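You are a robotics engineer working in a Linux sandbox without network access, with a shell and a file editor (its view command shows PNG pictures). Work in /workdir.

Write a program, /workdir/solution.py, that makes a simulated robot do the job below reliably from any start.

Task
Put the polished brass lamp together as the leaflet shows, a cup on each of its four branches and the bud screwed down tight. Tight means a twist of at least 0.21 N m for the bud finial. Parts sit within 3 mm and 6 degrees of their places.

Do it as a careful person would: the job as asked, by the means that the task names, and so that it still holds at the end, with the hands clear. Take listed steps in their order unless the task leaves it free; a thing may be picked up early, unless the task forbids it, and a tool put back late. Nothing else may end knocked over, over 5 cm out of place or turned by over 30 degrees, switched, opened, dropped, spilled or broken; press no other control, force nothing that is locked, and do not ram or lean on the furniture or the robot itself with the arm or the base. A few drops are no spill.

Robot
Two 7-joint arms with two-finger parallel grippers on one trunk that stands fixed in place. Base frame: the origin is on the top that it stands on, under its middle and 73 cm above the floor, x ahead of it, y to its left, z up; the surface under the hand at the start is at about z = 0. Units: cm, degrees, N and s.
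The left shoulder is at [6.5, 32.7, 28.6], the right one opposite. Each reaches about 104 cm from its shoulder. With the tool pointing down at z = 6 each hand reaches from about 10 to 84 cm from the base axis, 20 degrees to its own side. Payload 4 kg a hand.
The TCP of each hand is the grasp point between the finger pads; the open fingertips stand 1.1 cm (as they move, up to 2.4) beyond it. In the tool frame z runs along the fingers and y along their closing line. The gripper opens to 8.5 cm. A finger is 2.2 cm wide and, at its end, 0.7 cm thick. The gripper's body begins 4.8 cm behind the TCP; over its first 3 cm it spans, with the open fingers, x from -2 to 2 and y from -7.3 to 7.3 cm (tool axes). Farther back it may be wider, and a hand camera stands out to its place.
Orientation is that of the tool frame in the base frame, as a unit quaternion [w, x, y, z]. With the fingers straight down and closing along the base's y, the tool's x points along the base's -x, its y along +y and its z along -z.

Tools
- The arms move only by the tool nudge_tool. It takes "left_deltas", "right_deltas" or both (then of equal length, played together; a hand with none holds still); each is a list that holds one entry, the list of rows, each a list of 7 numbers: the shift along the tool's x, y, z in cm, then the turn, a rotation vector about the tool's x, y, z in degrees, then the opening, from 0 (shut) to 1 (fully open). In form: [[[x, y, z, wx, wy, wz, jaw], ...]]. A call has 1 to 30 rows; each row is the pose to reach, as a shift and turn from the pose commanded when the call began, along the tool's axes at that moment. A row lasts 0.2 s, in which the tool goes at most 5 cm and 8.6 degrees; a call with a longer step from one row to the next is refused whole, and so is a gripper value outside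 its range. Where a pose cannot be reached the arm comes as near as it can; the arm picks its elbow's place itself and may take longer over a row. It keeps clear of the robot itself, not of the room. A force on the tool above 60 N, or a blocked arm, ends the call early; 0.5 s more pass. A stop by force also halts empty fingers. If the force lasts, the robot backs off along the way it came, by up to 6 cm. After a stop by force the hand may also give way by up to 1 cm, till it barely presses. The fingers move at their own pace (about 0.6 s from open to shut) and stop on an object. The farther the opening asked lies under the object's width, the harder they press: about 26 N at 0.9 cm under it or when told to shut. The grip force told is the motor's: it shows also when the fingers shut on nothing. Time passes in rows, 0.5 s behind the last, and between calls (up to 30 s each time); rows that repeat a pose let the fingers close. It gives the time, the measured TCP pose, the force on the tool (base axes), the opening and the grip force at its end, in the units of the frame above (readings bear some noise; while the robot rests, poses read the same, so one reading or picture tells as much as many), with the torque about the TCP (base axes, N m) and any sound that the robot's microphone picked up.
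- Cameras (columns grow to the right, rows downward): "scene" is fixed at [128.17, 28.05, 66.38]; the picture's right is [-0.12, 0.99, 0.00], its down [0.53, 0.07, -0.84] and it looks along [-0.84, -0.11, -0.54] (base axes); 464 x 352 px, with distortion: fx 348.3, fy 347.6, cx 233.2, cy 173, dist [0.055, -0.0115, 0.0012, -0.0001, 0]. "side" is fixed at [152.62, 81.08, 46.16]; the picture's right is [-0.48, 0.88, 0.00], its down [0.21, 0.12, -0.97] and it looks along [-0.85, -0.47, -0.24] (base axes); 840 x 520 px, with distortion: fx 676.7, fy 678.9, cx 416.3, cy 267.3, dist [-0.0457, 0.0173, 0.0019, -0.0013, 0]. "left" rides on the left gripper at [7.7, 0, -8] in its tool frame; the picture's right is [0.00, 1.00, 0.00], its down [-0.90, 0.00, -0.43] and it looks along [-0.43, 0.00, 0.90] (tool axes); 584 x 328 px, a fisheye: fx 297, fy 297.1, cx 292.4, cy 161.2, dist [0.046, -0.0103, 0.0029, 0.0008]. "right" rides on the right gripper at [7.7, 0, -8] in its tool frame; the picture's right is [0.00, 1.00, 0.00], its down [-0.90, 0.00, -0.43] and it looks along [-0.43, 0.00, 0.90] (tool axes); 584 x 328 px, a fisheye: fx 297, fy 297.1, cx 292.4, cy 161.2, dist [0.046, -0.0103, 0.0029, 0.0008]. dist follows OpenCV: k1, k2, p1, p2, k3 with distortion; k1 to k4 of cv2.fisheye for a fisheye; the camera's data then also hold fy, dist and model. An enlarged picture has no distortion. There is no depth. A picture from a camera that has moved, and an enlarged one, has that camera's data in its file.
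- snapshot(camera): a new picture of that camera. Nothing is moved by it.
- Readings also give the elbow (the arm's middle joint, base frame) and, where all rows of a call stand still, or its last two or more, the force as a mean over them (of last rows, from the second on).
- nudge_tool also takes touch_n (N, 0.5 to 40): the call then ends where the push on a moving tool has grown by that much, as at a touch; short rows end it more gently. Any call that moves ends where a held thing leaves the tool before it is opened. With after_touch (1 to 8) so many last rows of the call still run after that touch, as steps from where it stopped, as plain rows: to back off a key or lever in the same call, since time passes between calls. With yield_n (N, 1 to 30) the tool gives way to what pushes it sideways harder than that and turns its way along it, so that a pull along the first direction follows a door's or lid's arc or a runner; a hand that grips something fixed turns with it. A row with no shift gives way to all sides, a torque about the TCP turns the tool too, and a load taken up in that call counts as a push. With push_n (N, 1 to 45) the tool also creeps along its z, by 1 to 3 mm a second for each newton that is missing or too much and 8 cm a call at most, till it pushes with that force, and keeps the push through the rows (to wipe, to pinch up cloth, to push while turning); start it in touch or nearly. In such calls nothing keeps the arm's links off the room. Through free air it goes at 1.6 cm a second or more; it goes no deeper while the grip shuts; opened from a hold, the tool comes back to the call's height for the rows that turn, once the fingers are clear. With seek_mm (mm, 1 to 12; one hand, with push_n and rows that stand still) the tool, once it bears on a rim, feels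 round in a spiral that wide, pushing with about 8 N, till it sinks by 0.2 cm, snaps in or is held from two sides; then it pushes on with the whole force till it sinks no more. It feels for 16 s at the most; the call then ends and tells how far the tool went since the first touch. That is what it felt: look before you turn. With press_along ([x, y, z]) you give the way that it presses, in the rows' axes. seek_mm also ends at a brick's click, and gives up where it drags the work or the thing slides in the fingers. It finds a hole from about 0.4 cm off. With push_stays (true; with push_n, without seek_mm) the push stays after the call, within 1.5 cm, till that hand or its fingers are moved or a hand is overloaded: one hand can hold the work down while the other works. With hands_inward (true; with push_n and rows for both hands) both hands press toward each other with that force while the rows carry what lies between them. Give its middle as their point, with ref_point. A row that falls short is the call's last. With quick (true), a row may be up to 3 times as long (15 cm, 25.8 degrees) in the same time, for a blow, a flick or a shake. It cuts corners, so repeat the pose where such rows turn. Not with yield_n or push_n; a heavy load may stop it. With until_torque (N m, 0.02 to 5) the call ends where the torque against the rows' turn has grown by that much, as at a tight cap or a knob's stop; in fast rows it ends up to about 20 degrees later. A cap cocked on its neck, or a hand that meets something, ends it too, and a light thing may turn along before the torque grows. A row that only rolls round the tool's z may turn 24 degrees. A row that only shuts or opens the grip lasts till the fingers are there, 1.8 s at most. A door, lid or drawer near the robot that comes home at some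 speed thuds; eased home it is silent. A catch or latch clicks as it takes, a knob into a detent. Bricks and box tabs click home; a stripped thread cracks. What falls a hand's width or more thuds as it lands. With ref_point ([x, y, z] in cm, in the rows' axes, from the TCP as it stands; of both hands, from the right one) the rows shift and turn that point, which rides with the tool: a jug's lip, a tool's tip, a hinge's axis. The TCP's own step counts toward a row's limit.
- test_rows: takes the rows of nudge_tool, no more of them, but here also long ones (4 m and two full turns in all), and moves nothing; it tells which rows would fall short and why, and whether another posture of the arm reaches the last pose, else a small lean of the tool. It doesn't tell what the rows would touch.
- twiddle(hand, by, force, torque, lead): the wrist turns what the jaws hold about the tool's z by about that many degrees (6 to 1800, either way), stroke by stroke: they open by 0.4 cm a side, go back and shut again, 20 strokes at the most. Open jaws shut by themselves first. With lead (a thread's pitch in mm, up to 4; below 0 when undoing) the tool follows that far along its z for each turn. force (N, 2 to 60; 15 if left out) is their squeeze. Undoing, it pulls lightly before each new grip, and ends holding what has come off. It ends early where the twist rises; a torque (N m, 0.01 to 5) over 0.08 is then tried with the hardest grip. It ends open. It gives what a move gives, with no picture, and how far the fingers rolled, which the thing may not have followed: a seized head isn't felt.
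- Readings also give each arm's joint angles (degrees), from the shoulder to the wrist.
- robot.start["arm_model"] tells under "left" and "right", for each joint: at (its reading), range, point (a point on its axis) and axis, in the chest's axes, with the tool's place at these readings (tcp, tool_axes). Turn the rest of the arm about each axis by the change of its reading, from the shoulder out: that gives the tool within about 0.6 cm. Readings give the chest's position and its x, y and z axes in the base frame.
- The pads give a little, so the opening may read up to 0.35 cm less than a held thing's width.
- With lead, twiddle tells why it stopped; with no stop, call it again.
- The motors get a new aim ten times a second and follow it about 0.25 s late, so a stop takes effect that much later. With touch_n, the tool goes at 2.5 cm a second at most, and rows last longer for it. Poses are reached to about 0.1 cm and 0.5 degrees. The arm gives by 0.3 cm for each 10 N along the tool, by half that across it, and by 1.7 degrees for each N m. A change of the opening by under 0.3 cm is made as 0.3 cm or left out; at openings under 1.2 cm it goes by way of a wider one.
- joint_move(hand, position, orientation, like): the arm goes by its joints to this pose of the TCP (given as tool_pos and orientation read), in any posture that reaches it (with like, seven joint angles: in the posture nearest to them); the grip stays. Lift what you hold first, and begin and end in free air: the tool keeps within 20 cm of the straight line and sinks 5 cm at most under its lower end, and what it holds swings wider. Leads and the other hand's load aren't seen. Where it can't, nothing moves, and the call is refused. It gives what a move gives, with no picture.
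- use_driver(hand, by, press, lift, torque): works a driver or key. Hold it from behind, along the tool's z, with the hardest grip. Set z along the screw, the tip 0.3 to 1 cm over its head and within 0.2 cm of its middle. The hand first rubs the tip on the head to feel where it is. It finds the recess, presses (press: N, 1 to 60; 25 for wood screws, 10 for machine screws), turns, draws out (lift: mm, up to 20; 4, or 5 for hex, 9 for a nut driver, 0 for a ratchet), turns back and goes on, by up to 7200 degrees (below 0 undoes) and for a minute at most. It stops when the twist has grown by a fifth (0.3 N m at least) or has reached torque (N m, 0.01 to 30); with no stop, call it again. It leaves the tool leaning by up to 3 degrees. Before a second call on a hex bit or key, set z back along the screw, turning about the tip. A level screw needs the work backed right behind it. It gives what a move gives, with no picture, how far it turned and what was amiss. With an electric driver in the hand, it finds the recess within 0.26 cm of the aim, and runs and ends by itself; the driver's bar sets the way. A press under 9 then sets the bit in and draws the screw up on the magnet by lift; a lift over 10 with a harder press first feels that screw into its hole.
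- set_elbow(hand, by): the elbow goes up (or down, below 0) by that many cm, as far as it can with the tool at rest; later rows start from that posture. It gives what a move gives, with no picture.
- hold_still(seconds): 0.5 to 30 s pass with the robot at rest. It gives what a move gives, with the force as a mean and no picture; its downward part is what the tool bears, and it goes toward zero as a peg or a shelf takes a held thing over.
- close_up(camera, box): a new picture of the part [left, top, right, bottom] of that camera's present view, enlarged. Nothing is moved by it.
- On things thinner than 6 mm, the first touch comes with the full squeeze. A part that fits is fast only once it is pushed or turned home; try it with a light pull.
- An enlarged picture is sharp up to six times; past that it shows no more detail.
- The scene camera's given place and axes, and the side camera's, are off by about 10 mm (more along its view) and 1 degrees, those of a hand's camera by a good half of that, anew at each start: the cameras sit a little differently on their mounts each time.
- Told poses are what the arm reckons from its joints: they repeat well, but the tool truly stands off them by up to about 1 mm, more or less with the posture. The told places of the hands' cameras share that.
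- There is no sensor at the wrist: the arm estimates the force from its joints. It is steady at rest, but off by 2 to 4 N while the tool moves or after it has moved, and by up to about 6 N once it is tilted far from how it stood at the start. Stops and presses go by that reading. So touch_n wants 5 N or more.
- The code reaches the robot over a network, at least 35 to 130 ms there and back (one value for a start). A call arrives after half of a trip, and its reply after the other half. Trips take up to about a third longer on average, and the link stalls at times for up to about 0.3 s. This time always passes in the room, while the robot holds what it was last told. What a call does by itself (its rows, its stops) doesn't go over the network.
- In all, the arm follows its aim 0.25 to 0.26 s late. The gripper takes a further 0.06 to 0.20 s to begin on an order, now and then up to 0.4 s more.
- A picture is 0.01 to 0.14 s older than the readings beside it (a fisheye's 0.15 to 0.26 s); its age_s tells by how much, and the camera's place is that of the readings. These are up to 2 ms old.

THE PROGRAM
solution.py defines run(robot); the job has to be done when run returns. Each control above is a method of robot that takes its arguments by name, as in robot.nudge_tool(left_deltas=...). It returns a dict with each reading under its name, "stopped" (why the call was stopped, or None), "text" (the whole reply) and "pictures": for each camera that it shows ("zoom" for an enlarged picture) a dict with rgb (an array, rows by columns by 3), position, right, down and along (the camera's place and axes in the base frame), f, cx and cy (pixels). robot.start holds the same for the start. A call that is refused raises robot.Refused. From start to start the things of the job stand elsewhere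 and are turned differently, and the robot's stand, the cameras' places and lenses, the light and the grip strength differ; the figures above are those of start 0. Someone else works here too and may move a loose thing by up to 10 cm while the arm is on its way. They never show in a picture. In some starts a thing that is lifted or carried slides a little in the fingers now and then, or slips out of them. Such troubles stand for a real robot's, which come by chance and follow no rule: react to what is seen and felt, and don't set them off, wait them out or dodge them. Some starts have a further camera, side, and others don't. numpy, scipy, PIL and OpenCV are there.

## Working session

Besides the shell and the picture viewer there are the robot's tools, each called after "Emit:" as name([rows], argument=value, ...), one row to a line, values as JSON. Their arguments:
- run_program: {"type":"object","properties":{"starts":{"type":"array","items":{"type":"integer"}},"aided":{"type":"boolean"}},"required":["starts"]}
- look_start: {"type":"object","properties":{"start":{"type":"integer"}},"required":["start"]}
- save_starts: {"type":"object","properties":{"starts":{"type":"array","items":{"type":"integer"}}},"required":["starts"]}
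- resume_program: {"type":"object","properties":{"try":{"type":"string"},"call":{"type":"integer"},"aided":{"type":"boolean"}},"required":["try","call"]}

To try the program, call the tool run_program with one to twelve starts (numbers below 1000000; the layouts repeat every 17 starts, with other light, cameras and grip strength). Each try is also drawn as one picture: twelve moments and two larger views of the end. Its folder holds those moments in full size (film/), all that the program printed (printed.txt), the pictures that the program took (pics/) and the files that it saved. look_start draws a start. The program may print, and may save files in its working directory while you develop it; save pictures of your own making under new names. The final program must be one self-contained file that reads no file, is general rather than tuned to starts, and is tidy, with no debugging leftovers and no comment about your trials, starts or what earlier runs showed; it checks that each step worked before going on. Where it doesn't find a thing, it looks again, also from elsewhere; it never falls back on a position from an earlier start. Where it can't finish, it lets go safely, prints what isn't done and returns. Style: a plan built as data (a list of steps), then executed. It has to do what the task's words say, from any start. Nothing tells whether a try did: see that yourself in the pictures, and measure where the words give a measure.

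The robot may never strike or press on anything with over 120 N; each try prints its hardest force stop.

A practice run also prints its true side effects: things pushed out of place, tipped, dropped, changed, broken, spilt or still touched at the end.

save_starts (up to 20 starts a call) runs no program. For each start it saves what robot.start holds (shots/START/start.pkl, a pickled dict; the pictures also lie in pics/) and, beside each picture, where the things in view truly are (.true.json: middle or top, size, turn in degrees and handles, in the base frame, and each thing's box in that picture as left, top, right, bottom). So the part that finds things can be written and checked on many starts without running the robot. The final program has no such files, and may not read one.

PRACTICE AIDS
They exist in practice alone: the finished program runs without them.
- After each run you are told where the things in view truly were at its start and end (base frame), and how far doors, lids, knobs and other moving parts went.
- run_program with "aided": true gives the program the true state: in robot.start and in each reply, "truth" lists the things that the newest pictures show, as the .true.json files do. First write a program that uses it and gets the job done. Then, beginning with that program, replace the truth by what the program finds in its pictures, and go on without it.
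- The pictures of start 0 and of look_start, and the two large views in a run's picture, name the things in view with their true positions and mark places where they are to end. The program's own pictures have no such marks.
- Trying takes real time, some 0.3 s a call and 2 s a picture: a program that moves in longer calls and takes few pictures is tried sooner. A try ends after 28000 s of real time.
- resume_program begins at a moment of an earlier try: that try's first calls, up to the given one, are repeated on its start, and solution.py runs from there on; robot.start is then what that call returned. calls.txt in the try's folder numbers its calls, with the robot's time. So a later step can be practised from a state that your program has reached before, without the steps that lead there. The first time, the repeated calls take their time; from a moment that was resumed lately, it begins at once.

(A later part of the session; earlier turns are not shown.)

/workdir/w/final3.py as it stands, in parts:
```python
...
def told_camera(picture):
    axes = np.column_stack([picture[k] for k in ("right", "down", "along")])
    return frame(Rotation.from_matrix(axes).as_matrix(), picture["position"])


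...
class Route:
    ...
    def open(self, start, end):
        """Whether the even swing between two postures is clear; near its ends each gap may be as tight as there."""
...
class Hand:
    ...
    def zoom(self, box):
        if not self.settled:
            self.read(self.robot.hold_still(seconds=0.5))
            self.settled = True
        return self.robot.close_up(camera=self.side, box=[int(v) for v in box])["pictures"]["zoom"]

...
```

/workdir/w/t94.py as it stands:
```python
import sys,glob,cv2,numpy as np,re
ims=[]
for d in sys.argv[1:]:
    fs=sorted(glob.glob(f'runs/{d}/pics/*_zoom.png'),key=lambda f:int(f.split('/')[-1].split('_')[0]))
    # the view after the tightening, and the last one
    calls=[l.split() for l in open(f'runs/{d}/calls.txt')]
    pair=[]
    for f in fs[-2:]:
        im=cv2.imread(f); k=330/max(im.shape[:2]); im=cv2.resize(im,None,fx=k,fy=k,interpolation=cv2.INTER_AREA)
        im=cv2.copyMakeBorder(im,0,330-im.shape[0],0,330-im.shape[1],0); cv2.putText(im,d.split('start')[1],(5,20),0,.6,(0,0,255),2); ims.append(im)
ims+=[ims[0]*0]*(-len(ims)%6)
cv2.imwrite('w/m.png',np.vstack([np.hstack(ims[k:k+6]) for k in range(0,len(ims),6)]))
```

Emit:
run_program(starts=[222,223,224,225,226,227,228,229,230])

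```text
start 222: the program ran to its end; ended at 1579 s after 763 calls; force stops 0; side effects: none; picture: runs/036_start222/film.png
truly, at the start (base frame, cm): lamp foot middle [25.2, 3.5, 10.1], turned -175.0 degrees; stout lamp stem middle [40.3, -18.4, 2.8], turned -92.0 degrees; branch hub middle [28.8, -17.3, 1.9], turned -76.0 degrees; slim lamp stem middle [36.2, -25.9, 3.3], turned 31.0 degrees; crown dish middle [38.8, -34.3, 2.0], turned -92.0 degrees; lamp branch middle [15.1, 42.1, 1.1], turned -16.0 degrees; lamp branch middle [33.4, 41.4, 1.2], turned 162.0 degrees; lamp branch middle [16.9, 16.0, 1.2], turned 39.0 degrees; lamp branch middle [32.6, 17.9, 2.7], turned -94.0 degrees; wick cup middle [29.2, -25.3, 2.2], turned -54.0 degrees; wick cup middle [28.8, -35.5, 2.2], turned -92.0 degrees; wick cup middle [14.1, -28.9, 1.7], turned -90.0 degrees; wick cup middle [20.8, -35.3, 2.2], turned -92.0 degrees; bud finial middle [42.6, -27.4, 2.0], turned -88.0 degrees; brass lamp leaflet middle [57.6, -21.9, 13.3], turned -93.0 degrees; lamp parts board middle [30.5, -27.1, 0.4], turned -92.0 degrees
truly, at the end (base frame, cm): lamp foot middle [25.2, 3.5, 10.1], turned -175.0 degrees; stout lamp stem middle [25.1, 3.5, 7.4], turned -52.0 degrees; branch hub middle [25.2, 3.5, 10.5], turned -120.0 degrees; slim lamp stem middle [25.2, 3.4, 14.1], turned 1.0 degrees; crown dish middle [25.2, 3.5, 17.8], turned -67.0 degrees; lamp branch middle [22.3, -1.5, 12.3], turned -120.0 degrees; lamp branch middle [20.2, 6.5, 12.3], turned 150.0 degrees; lamp branch middle [28.1, 8.5, 12.3], turned 60.0 degrees; lamp branch middle [30.2, 0.6, 12.3], turned -30.0 degrees; wick cup middle [33.3, -1.2, 15.2], turned -67.0 degrees; wick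 cup middle [17.2, 8.3, 15.2], turned -153.0 degrees; wick cup middle [20.5, -4.5, 15.2], turned -156.0 degrees; wick cup middle [29.9, 11.5, 15.2], turned -121.0 degrees; bud finial middle [25.2, 3.5, 21.6], turned -8.0 degrees
branch 3: the branch has left the fingers
cup 4: the cup is not where it was
The lamp is put together.

start 223: the program ran to its end; ended at 1591 s after 739 calls; force stops 0; side effects: none; picture: runs/036_start223/film.png
truly, at the start (base frame, cm): lamp foot middle [34.8, 15.2, 10.1], turned -175.0 degrees; stout lamp stem middle [45.3, 39.6, 2.8], turned -85.0 degrees; branch hub middle [47.6, 26.9, 1.9], turned -98.0 degrees; slim lamp stem middle [69.6, 23.5, 1.2], turned -137.0 degrees; crown dish middle [52.1, 47.6, 2.0], turned -76.0 degrees; lamp branch middle [13.8, -23.6, 1.5], turned -161.0 degrees; lamp branch middle [44.8, -1.8, 0.7], turned -136.0 degrees; lamp branch middle [11.3, -3.2, 1.1], turned 86.0 degrees; lamp branch middle [16.9, -17.1, 1.5], turned 77.0 degrees; wick cup middle [54.6, 33.1, 2.2], turned 165.0 degrees; wick cup middle [59.8, 37.1, 2.2], turned 45.0 degrees; wick cup middle [58.1, 15.2, 1.7], turned 103.0 degrees; wick cup middle [63.4, 31.5, 2.2], turned -76.0 degrees; bud finial middle [59.6, 26.4, 2.0], turned -42.0 degrees; brass lamp leaflet middle [36.6, 57.0, 13.3], turned 46.0 degrees; branch board middle [17.4, -12.6, 1.3], turned -34.0 degrees
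truly, at the end (base frame, cm): lamp foot middle [34.7, 15.2, 10.1], turned -175.0 degrees; stout lamp stem middle [34.7, 15.2, 7.4], turned -111.0 degrees; branch hub middle [34.7, 15.2, 10.5], turned -106.0 degrees; slim lamp stem middle [34.7, 15.2, 14.1], turned -143.0 degrees; crown dish middle [34.8, 15.2, 17.8], turned -166.0 degrees; lamp branch middle [40.3, 13.7, 12.3], turned -16.0 degrees; lamp branch middle [29.1, 16.8, 12.3], turned 164.0 degrees; lamp branch middle [33.1, 9.7, 12.3], turned -106.0 degrees; lamp branch middle [36.2, 20.8, 12.3], turned 74.0 degrees; wick cup middle [37.2, 24.2, 15.2], turned 154.0 degrees; wick cup middle [25.7, 17.7, 15.2], turned 46.0 degrees; wick cup middle [32.2, 6.2, 15.2], turned 146.0 degrees; wick cup middle [43.7, 12.7, 15.2], turned -106.0 degrees; bud finial middle [34.7, 15.2, 21.6], turned 55.0 degrees; brass lamp leaflet middle [36.6, 57.0, 13.3], turned 46.0 degrees
The lamp is put together.

start 224: the program ran to its end; ended at 1626 s after 781 calls; force stops 0; side effects: none; picture: runs/036_start224/film.png
truly, at the start (base frame, cm): lamp foot middle [31.8, 14.2, 10.1], turned -89.0 degrees; stout lamp stem middle [38.2, 37.3, 2.8], turned -111.0 degrees; branch hub middle [43.1, 28.5, 1.9], turned 50.0 degrees; slim lamp stem middle [57.0, 17.8, 3.3], turned 82.0 degrees; crown dish middle [53.6, 45.5, 2.0], turned 138.0 degrees; lamp branch middle [9.8, -20.5, 2.1], turned -143.0 degrees; lamp branch middle [17.0, -22.5, 1.2], turned 7.0 degrees; lamp branch middle [14.1, 4.0, 0.7], turned -38.0 degrees; lamp branch middle [30.2, -10.3, 1.2], turned 25.0 degrees; wick cup middle [54.1, 31.5, 2.2], turned 45.0 degrees; wick cup middle [61.4, 38.7, 2.2], turned -108.0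 degrees; wick cup middle [58.7, 25.2, 2.2], turned -172.0 degrees; wick cup middle [65.4, 31.5, 2.2], turned 45.0 degrees; bud finial middle [46.3, 35.7, 3.4], turned 45.0 degrees; brass lamp leaflet middle [33.5, 55.7, 13.3], turned 46.0 degrees; lamp parts board middle [52.7, 32.2, 0.4], turned 45.0 degrees
truly, at the end (base frame, cm): lamp foot middle [31.8, 14.2, 10.1], turned -89.0 degrees; stout lamp stem middle [31.8, 14.1, 7.4], turned -126.0 degrees; branch hub middle [31.8, 14.2, 10.5], turned 76.0 degrees; slim lamp stem middle [31.8, 14.1, 14.1], turned -57.0 degrees; crown dish middle [31.9, 14.2, 17.8], turned 92.0 degrees; lamp branch middle [33.1, 19.8, 12.3], turned 76.0 degrees; lamp branch middle [37.4, 12.8, 12.3], turned -14.0 degrees; lamp branch middle [30.4, 8.6, 12.3], turned -104.0 degrees; lamp branch middle [26.2, 15.6, 12.3], turned 166.0 degrees; wick cup middle [34.0, 23.3, 15.2], turned 31.0 degrees; wick cup middle [40.9, 12.0, 15.2], turned -154.0 degrees; wick cup middle [22.7, 16.4, 15.2], turned 99.0 degrees; wick cup middle [29.6, 5.1, 15.2], turned 32.0 degrees; bud finial middle [31.8, 14.2, 21.6], turned 23.0 degrees; brass lamp leaflet middle [33.5, 55.7, 13.3], turned 46.0 degrees
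slim stem: the slim stem has shifted
slim stem: the slim stem has left the fingers
The lamp is put together.

start 225: the program ran to its end; ended at 1400 s after 691 calls; force stops 0; side effects: none; picture: runs/036_start225/film.png
truly, at the start (base frame, cm): lamp foot middle [28.2, -18.8, 10.1], turned 161.0 degrees; stout lamp stem middle [43.1, -35.8, 2.8], turned 163.0 degrees; branch hub middle [29.8, -34.3, 1.9], turned -43.0 degrees; slim lamp stem middle [16.7, -36.2, 3.3], turned -175.0 degrees; crown dish middle [39.0, -52.0, 2.0], turned -90.0 degrees; lamp branch middle [21.8, 7.9, 1.5], turned -62.0 degrees; lamp branch middle [30.8, 3.8, 2.5], turned 82.0 degrees; lamp branch middle [22.1, 19.9, 1.2], turned -133.0 degrees; lamp branch middle [45.5, -14.7, 0.7], turned -179.0 degrees; wick cup middle [29.0, -45.5, 2.2], turned -90.0 degrees; wick cup middle [29.0, -53.5, 2.2], turned -90.0 degrees; wick cup middle [21.0, -45.5, 2.2], turned -90.0 degrees; wick cup middle [20.1, -52.5, 2.2], turned -170.0 degrees; bud finial middle [22.2, -38.0, 2.0], turned -104.0 degrees; brass lamp leaflet middle [59.0, -41.7, 13.3], turned -95.0 degrees; branch board middle [26.9, 13.1, 1.3], turned 149.0 degrees
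truly, at the end (base frame, cm): lamp foot middle [28.2, -18.8, 10.1], turned 161.0 degrees; stout lamp stem middle [28.2, -18.8, 7.4], turned -167.0 degrees; branch hub middle [28.3, -18.7, 10.5], turned -74.0 degrees; slim lamp stem middle [28.2, -18.8, 14.1], turned -159.0 degrees; crown dish middle [28.2, -18.7, 17.8], turned -23.0 degrees; lamp branch middle [22.7, -20.3, 12.3], turned -164.0 degrees; lamp branch middle [33.8, -17.1, 12.3], turned 16.0 degrees; lamp branch middle [26.7, -13.2, 12.3], turned 106.0 degrees; lamp branch middle [29.9, -24.3, 12.3], turned -74.0 degrees; wick cup middle [25.8, -9.8, 15.2], turned -105.0 degrees; wick cup middle [37.3, -16.2, 15.2], turned -105.0 degrees; wick cup middle [19.3, -21.3, 15.2], turned -119.0 degrees; wick cup middle [30.8, -27.7, 15.2], turned -151.0 degrees; bud finial middle [28.2, -18.8, 21.6], turned 118.0 degrees
The lamp is put together.

start 226: the program ran to its end; ended at 1591 s after 764 calls; force stops 0; side effects: none; picture: runs/036_start226/film.png
truly, at the start (base frame, cm): lamp foot middle [20.9, -5.6, 10.1], turned 163.0 degrees; stout lamp stem middle [38.9, -24.4, 2.8], turned -134.0 degrees; branch hub middle [31.0, -26.0, 1.9], turned -90.0 degrees; slim lamp stem middle [12.6, -25.2, 1.2], turned -85.0 degrees; crown dish middle [40.4, -46.0, 2.0], turned 114.0 degrees; lamp branch middle [20.8, 29.0, 2.7], turned 144.0 degrees; lamp branch middle [34.5, 36.9, 1.1], turned -110.0 degrees; lamp branch middle [11.9, 13.4, 0.9], turned -41.0 degrees; lamp branch middle [22.4, 14.3, 3.3], turned 177.0 degrees; wick cup middle [29.0, -35.5, 2.2], turned -90.0 degrees; wick cup middle [26.7, -46.5, 2.2], turned 87.0 degrees; wick cup middle [19.8, -33.3, 2.2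], turned -29.0 degrees; wick cup middle [18.0, -45.3, 2.2], turned -176.0 degrees; bud finial middle [48.7, -36.9, 1.2], turned 16.0 degrees; brass lamp leaflet middle [59.9, -36.4, 13.3], turned -90.0 degrees; lamp parts board middle [30.5, -35.0, 0.4], turned -90.0 degrees
truly, at the end (base frame, cm): lamp foot middle [20.9, -5.5, 10.1], turned 163.0 degrees; stout lamp stem middle [20.9, -5.5, 7.4], turned 172.0 degrees; branch hub middle [20.9, -5.5, 10.5], turned -61.0 degrees; slim lamp stem middle [20.9, -5.5, 14.1], turned -83.0 degrees; crown dish middle [20.9, -5.5, 17.8], turned -174.0 degrees; lamp branch middle [18.0, -0.5, 12.3], turned 119.0 degrees; lamp branch middle [23.7, -10.5, 12.3], turned -61.0 degrees; lamp branch middle [15.8, -8.3, 12.3], turned -151.0 degrees; lamp branch middle [25.9, -2.6, 12.3], turned 29.0 degrees; wick cup middle [16.3, 2.6, 15.2], turned -153.0 degrees; wick cup middle [25.5, -13.6, 15.2], turned -179.0 degrees; wick cup middle [29.0, -0.9, 15.2], turned -53.0 degrees; wick cup middle [12.7, -10.1, 15.2], turned 144.0 degrees; bud finial middle [20.9, -5.5, 21.6], turned 140.0 degrees
slim stem: the slim stem is not seen in the fingers
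The lamp is put together.

start 227: the program ran to its end; ended at 1530 s after 722 calls; force stops 0; side effects: none; picture: runs/036_start227/film.png
truly, at the start (base frame, cm): lamp foot middle [19.8, 4.9, 10.1], turned 175.0 degrees; stout lamp stem middle [41.7, -19.1, 2.8], turned 6.0 degrees; branch hub middle [28.5, -16.9, 1.9], turned -28.0 degrees; slim lamp stem middle [17.6, -17.4, 3.3], turned 158.0 degrees; crown dish middle [37.2, -36.3, 2.0], turned -84.0 degrees; lamp branch middle [33.9, 37.3, 2.1], turned -60.0 degrees; lamp branch middle [21.9, 35.0, 1.5], turned 176.0 degrees; lamp branch middle [18.5, 23.8, 1.5], turned 144.0 degrees; lamp branch middle [26.8, 45.2, 1.1], turned 150.0 degrees; wick cup middle [28.3, -26.9, 2.2], turned -88.0 degrees; wick cup middle [28.5, -34.9, 2.2], turned -88.0 degrees; wick cup middle [20.3, -27.2, 2.2], turned -88.0 degrees; wick cup middle [20.6, -35.2, 2.2], turned -88.0 degrees; bud finial middle [36.8, -24.2, 3.4], turned -88.0 degrees; brass lamp leaflet middle [57.2, -24.9, 13.3], turned -88.0 degrees; lamp parts board middle [29.8, -26.4, 0.4], turned -88.0 degrees
truly, at the end (base frame, cm): lamp foot middle [19.8, 5.0, 10.1], turned 175.0 degrees; stout lamp stem middle [19.8, 5.0, 7.4], turned -38.0 degrees; branch hub middle [19.9, 5.0, 10.5], turned -30.0 degrees; slim lamp stem middle [19.9, 5.0, 14.1], turned -171.0 degrees; crown dish middle [19.8, 5.0, 17.8], turned -84.0 degrees; lamp branch middle [22.8, 10.0, 12.3], turned 60.0 degrees; lamp branch middle [16.9, 0.0, 12.3], turned -120.0 degrees; lamp branch middle [14.9, 7.9, 12.3], turned 150.0 degrees; lamp branch middle [24.9, 2.1, 12.3], turned -30.0 degrees; wick cup middle [24.6, 13.0, 15.2], turned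 -24.0 degrees; wick cup middle [27.9, 0.2, 15.2], turned -45.0 degrees; wick cup middle [11.8, 9.7, 15.2], turned -154.0 degrees; wick cup middle [15.2, -3.1, 15.2], turned -114.0 degrees; bud finial middle [19.8, 5.0, 21.6], turned -152.0 degrees
hub: the hub has left the fingers
bud: the bud is not where it was
cup 2: the cup has left the fingers
The lamp is put together.

start 228: the program ran to its end; ended at 1479 s after 692 calls; force stops 0; side effects: none; picture: runs/036_start228/film.png
truly, at the start (base frame, cm): lamp foot middle [17.1, -1.1, 10.1], turned 90.0 degrees; stout lamp stem middle [16.2, -14.5, 2.4], turned -122.0 degrees; branch hub middle [32.4, -16.3, 1.9], turned -98.0 degrees; slim lamp stem middle [23.0, -14.9, 3.3], turned -98.0 degrees; crown dish middle [41.0, -35.7, 2.0], turned 93.0 degrees; lamp branch middle [16.0, 35.1, 1.5], turned 94.0 degrees; lamp branch middle [17.6, 19.2, 1.5], turned -105.0 degrees; lamp branch middle [32.8, 17.8, 2.1], turned -63.0 degrees; lamp branch middle [20.0, 51.0, 0.7], turned -55.0 degrees; wick cup middle [31.2, -27.2, 2.2], turned 16.0 degrees; wick cup middle [27.8, -33.3, 2.2], turned -98.0 degrees; wick cup middle [18.1, -23.7, 2.2], turned -33.0 degrees; wick cup middle [16.7, -34.4, 2.2], turned -46.0 degrees; bud finial middle [42.0, -23.6, 2.0], turned 155.0 degrees; brass lamp leaflet middle [59.3, -26.0, 13.3], turned -85.0 degrees; lamp parts board middle [30.6, -25.1, 0.4], turned -98.0 degrees
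truly, at the end (base frame, cm): lamp foot middle [17.1, -1.1, 10.1], turned 90.0 degrees; stout lamp stem middle [17.2, -1.1, 7.4], turned -107.0 degrees; branch hub middle [17.1, -1.1, 10.5], turned -135.0 degrees; slim lamp stem middle [17.1, -1.1, 14.1], turned -83.0 degrees; crown dish middle [17.2, -1.1, 17.8], turned -132.0 degrees; lamp branch middle [13.0, -5.2, 12.3], turned -135.0 degrees; lamp branch middle [13.0, 3.0, 12.3], turned 135.0 degrees; lamp branch middle [21.2, 2.9, 12.3], turned 45.0 degrees; lamp branch middle [21.2, -5.2, 12.3], turned -45.0 degrees; wick cup middle [10.6, 5.5, 15.2], turned -47.0 degrees; wick cup middle [10.5, -7.7, 15.2], turned -95.0 degrees; wick cup middle [23.8, 5.4, 15.2], turned -49.0 degrees; wick cup middle [23.7, -7.7, 15.2], turned -77.0 degrees; bud finial middle [17.1, -1.1, 21.6], turned -73.0 degrees
The lamp is put together.

start 229: the program ran to its end; ended at 1449 s after 710 calls; force stops 0; side effects: none; picture: runs/036_start229/film.png
truly, at the start (base frame, cm): lamp foot middle [32.9, -19.7, 10.1], turned 113.0 degrees; stout lamp stem middle [40.0, -36.0, 2.8], turned -90.0 degrees; branch hub middle [31.0, -36.0, 1.9], turned -90.0 degrees; slim lamp stem middle [23.6, -37.3, 3.3], turned 34.0 degrees; crown dish middle [42.0, -53.6, 2.0], turned 49.0 degrees; lamp branch middle [15.6, 22.3, 1.2], turned 25.0 degrees; lamp branch middle [32.2, 16.8, 2.1], turned -65.0 degrees; lamp branch middle [16.3, 9.5, 1.5], turned 70.0 degrees; lamp branch middle [20.8, 1.3, 3.3], turned 172.0 degrees; wick cup middle [29.4, -43.3, 2.2], turned -87.0 degrees; wick cup middle [29.4, -56.7, 2.2], turned 22.0 degrees; wick cup middle [19.0, -50.0, 2.2], turned 39.0 degrees; wick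 cup middle [13.7, -34.2, 1.7], turned -113.0 degrees; bud finial middle [43.3, -40.6, 2.0], turned 67.0 degrees; brass lamp leaflet middle [60.2, -49.7, 13.3], turned -92.0 degrees; lamp parts board middle [30.5, -45.0, 0.4], turned -90.0 degrees
truly, at the end (base frame, cm): lamp foot middle [32.9, -19.7, 10.1], turned 113.0 degrees; stout lamp stem middle [33.0, -19.8, 7.4], turned -68.0 degrees; branch hub middle [33.0, -19.7, 10.5], turned -75.0 degrees; slim lamp stem middle [33.0, -19.8, 14.1], turned 37.0 degrees; crown dish middle [33.0, -19.7, 17.8], turned 64.0 degrees; lamp branch middle [34.5, -25.3, 12.3], turned -75.0 degrees; lamp branch middle [31.5, -14.1, 12.3], turned 105.0 degrees; lamp branch middle [27.4, -21.2, 12.3], turned -165.0 degrees; lamp branch middle [38.6, -18.2, 12.3], turned 15.0 degrees; wick cup middle [42.0, -17.3, 15.2], turned -72.0 degrees; wick cup middle [30.6, -10.6, 15.2], turned 27.0 degrees; wick cup middle [24.0, -22.1, 15.2], turned 8.0 degrees; wick cup middle [35.4, -28.7, 15.2], turned 179.0 degrees; bud finial middle [32.9, -19.7, 21.6], turned -83.0 degrees
The lamp is put together.

start 230: the program ran to its end; ended at 1586 s after 778 calls; force stops 0; side effects: none; picture: runs/036_start230/film.png
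truly, at the start (base frame, cm): lamp foot middle [23.6, -0.2, 10.1], turned 71.0 degrees; stout lamp stem middle [42.7, -15.4, 2.8], turned -102.0 degrees; branch hub middle [34.3, -16.8, 1.9], turned 58.0 degrees; slim lamp stem middle [23.3, -20.9, 3.3], turned -149.0 degrees; crown dish middle [42.8, -35.9, 2.0], turned -159.0 degrees; lamp branch middle [16.5, 24.7, 1.2], turned -87.0 degrees; lamp branch middle [18.2, 36.8, 1.2], turned -107.0 degrees; lamp branch middle [32.7, 16.2, 1.3], turned 66.0 degrees; lamp branch middle [29.3, 41.1, 2.7], turned 9.0 degrees; wick cup middle [14.9, -23.4, 1.7], turned -28.0 degrees; wick cup middle [29.4, -34.3, 2.2], turned -90.0 degrees; wick cup middle [15.4, -14.5, 1.4], turned 159.0 degrees; wick cup middle [14.1, -31.0, 1.7], turned 154.0 degrees; bud finial middle [43.6, -20.9, 2.0], turned 94.0 degrees; brass lamp leaflet middle [60.2, -26.0, 13.3], turned -92.0 degrees; lamp parts board middle [30.9, -25.8, 0.4], turned -90.0 degrees
truly, at the end (base frame, cm): lamp foot middle [23.6, -0.2, 10.1], turned 71.0 degrees; stout lamp stem middle [23.6, -0.2, 7.4], turned -128.0 degrees; branch hub middle [23.5, -0.2, 10.5], turned 46.0 degrees; slim lamp stem middle [23.6, -0.3, 14.1], turned -153.0 degrees; crown dish middle [23.6, -0.2, 17.8], turned -77.0 degrees; lamp branch middle [19.4, 3.8, 12.3], turned 136.0 degrees; lamp branch middle [27.7, -4.2, 12.3], turned -44.0 degrees; lamp branch middle [19.5, -4.4, 12.3], turned -134.0 degrees; lamp branch middle [27.6, 3.9, 12.3], turned 46.0 degrees; wick cup middle [17.0, -6.9, 15.2], turned 160.0 degrees; wick cup middle [30.0, 6.5, 15.2], turned -27.0 degrees; wick cup middle [16.9, 6.2, 15.2], turned -171.0 degrees; wick cup middle [30.2, -6.7, 15.2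], turned -155.0 degrees; bud finial middle [23.6, -0.2, 21.6], turned -64.0 degrees
branch 4: the fingers missed the branch
branch 4: the fingers missed the branch
dish: the dish has left the fingers
The lamp is put together.
```

```bash
cd /workdir; cp solution.py w/final3.py; cmp solution.py runs/036_start230/solution.py && echo same; for n in 222 223 224 225 226 227 228 229 230; do echo -n "$n: "; grep -a twiddle runs/036_start$n/calls.txt | awk '{printf "%s@%d ",$1,$2}'; echo; done; python w/t94.py 036_start{222,223,224,225,226,227,228,229,230}; cat > w/t96.py <<'E'
# the more slanted of the two views taken after the tightening
import sys,glob,cv2,json,numpy as np
ims=[]; S=440
for d in sys.argv[1:]:
    calls=[l.split() for l in open(f'runs/{d}/calls.txt')]; cl=[int(c[0]) for c in calls if c[3]=='close_up']; tw=max(int(c[0]) for c in calls if c[3]=='twiddle')
    fs=sorted(glob.glob(f'runs/{d}/pics/*_zoom.png'),key=lambda f:int(f.split('/')[-1].split('_')[0]))
    c=[f for n,f in zip(cl,fs) if n>tw][:40]
    def slant(f):
        j=json.load(open(f[:-4]+'.json')); j=j.get('camera',j) if isinstance(j.get('camera'),dict) else j
        return j['along'][2] if j['position'][2]>18 and j['position'][2]<32 and 420<j['f']/max(cv2.imread(f).shape[:2])*640<760 else -2
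    f=max(c,key=slant); im=cv2.imread(f); k=S/max(im.shape[:2]); im=cv2.resize(im,None,fx=k,fy=k,interpolation=cv2.INTER_AREA)
    im=cv2.copyMakeBorder(im,0,S-im.shape[0],0,S-im.shape[1],0); cv2.putText(im,d.split('start')[1],(5,20),0,.6,(0,0,255),2); ims.append(im)
ims+=[ims[0]*0]*(-len(ims)%3)
cv2.imwrite('w/m2.png',np.vstack([np.hstack(ims[k:k+3]) for k in range(0,len(ims),3)]))
E
python w/t96.py 036_start{224,226,227}
```

```text
same
222: 554@1065 555@1126 556@1192 557@1204 558@1215 
223: 553@1106 554@1167 555@1241 556@1253 557@1265 
224: 601@1191 602@1252 603@1303 604@1314 605@1326 
225: 511@943 512@1003 513@1071 514@1083 515@1094 
226: 584@1134 585@1206 586@1244 587@1255 588@1267 
227: 535@1032 536@1094 537@1170 538@1181 539@1193 
228: 519@998 520@1057 521@1111 522@1122 523@1134 
229: 532@1024 533@1083 534@1136 535@1148 536@1153 
230: 599@1143 600@1202 601@1254 602@1265 603@1277 
```

View /workdir/w/m.png

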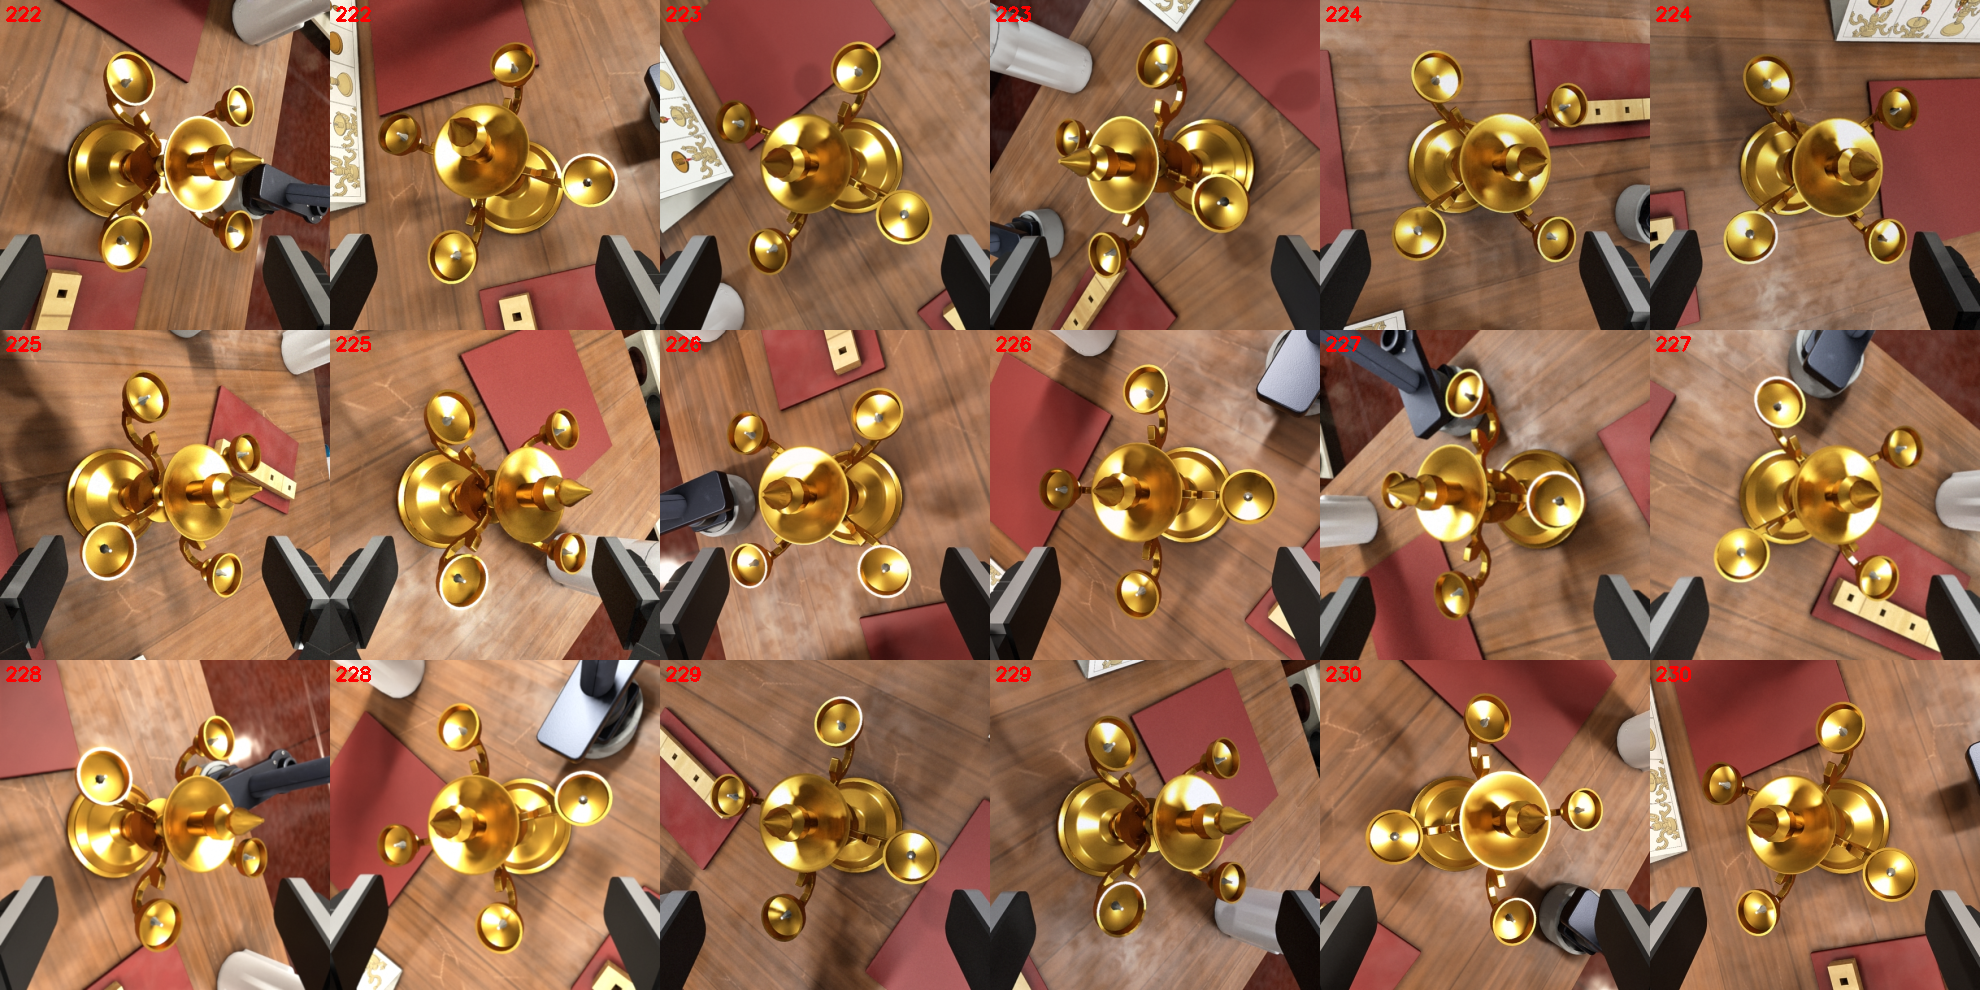

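View /workdir/w/m2.png

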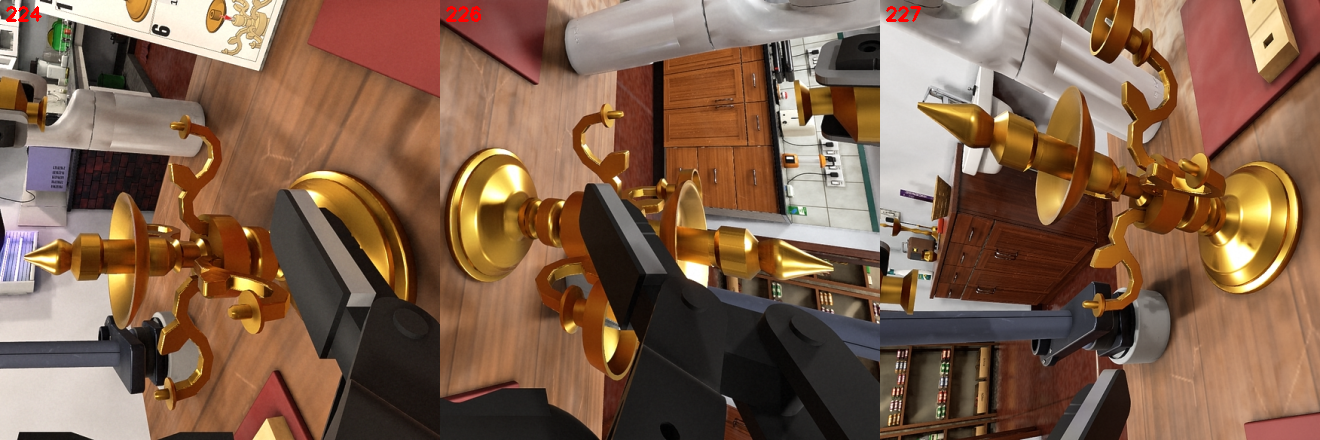

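```bash
cd /workdir && ls -la solution.py && wc -l solution.py && cmp solution.py w/final3.py && echo same
```

```text
-rw-r--r-- 1 agent agent 118563 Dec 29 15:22 solution.py
2432 solution.py
same
```

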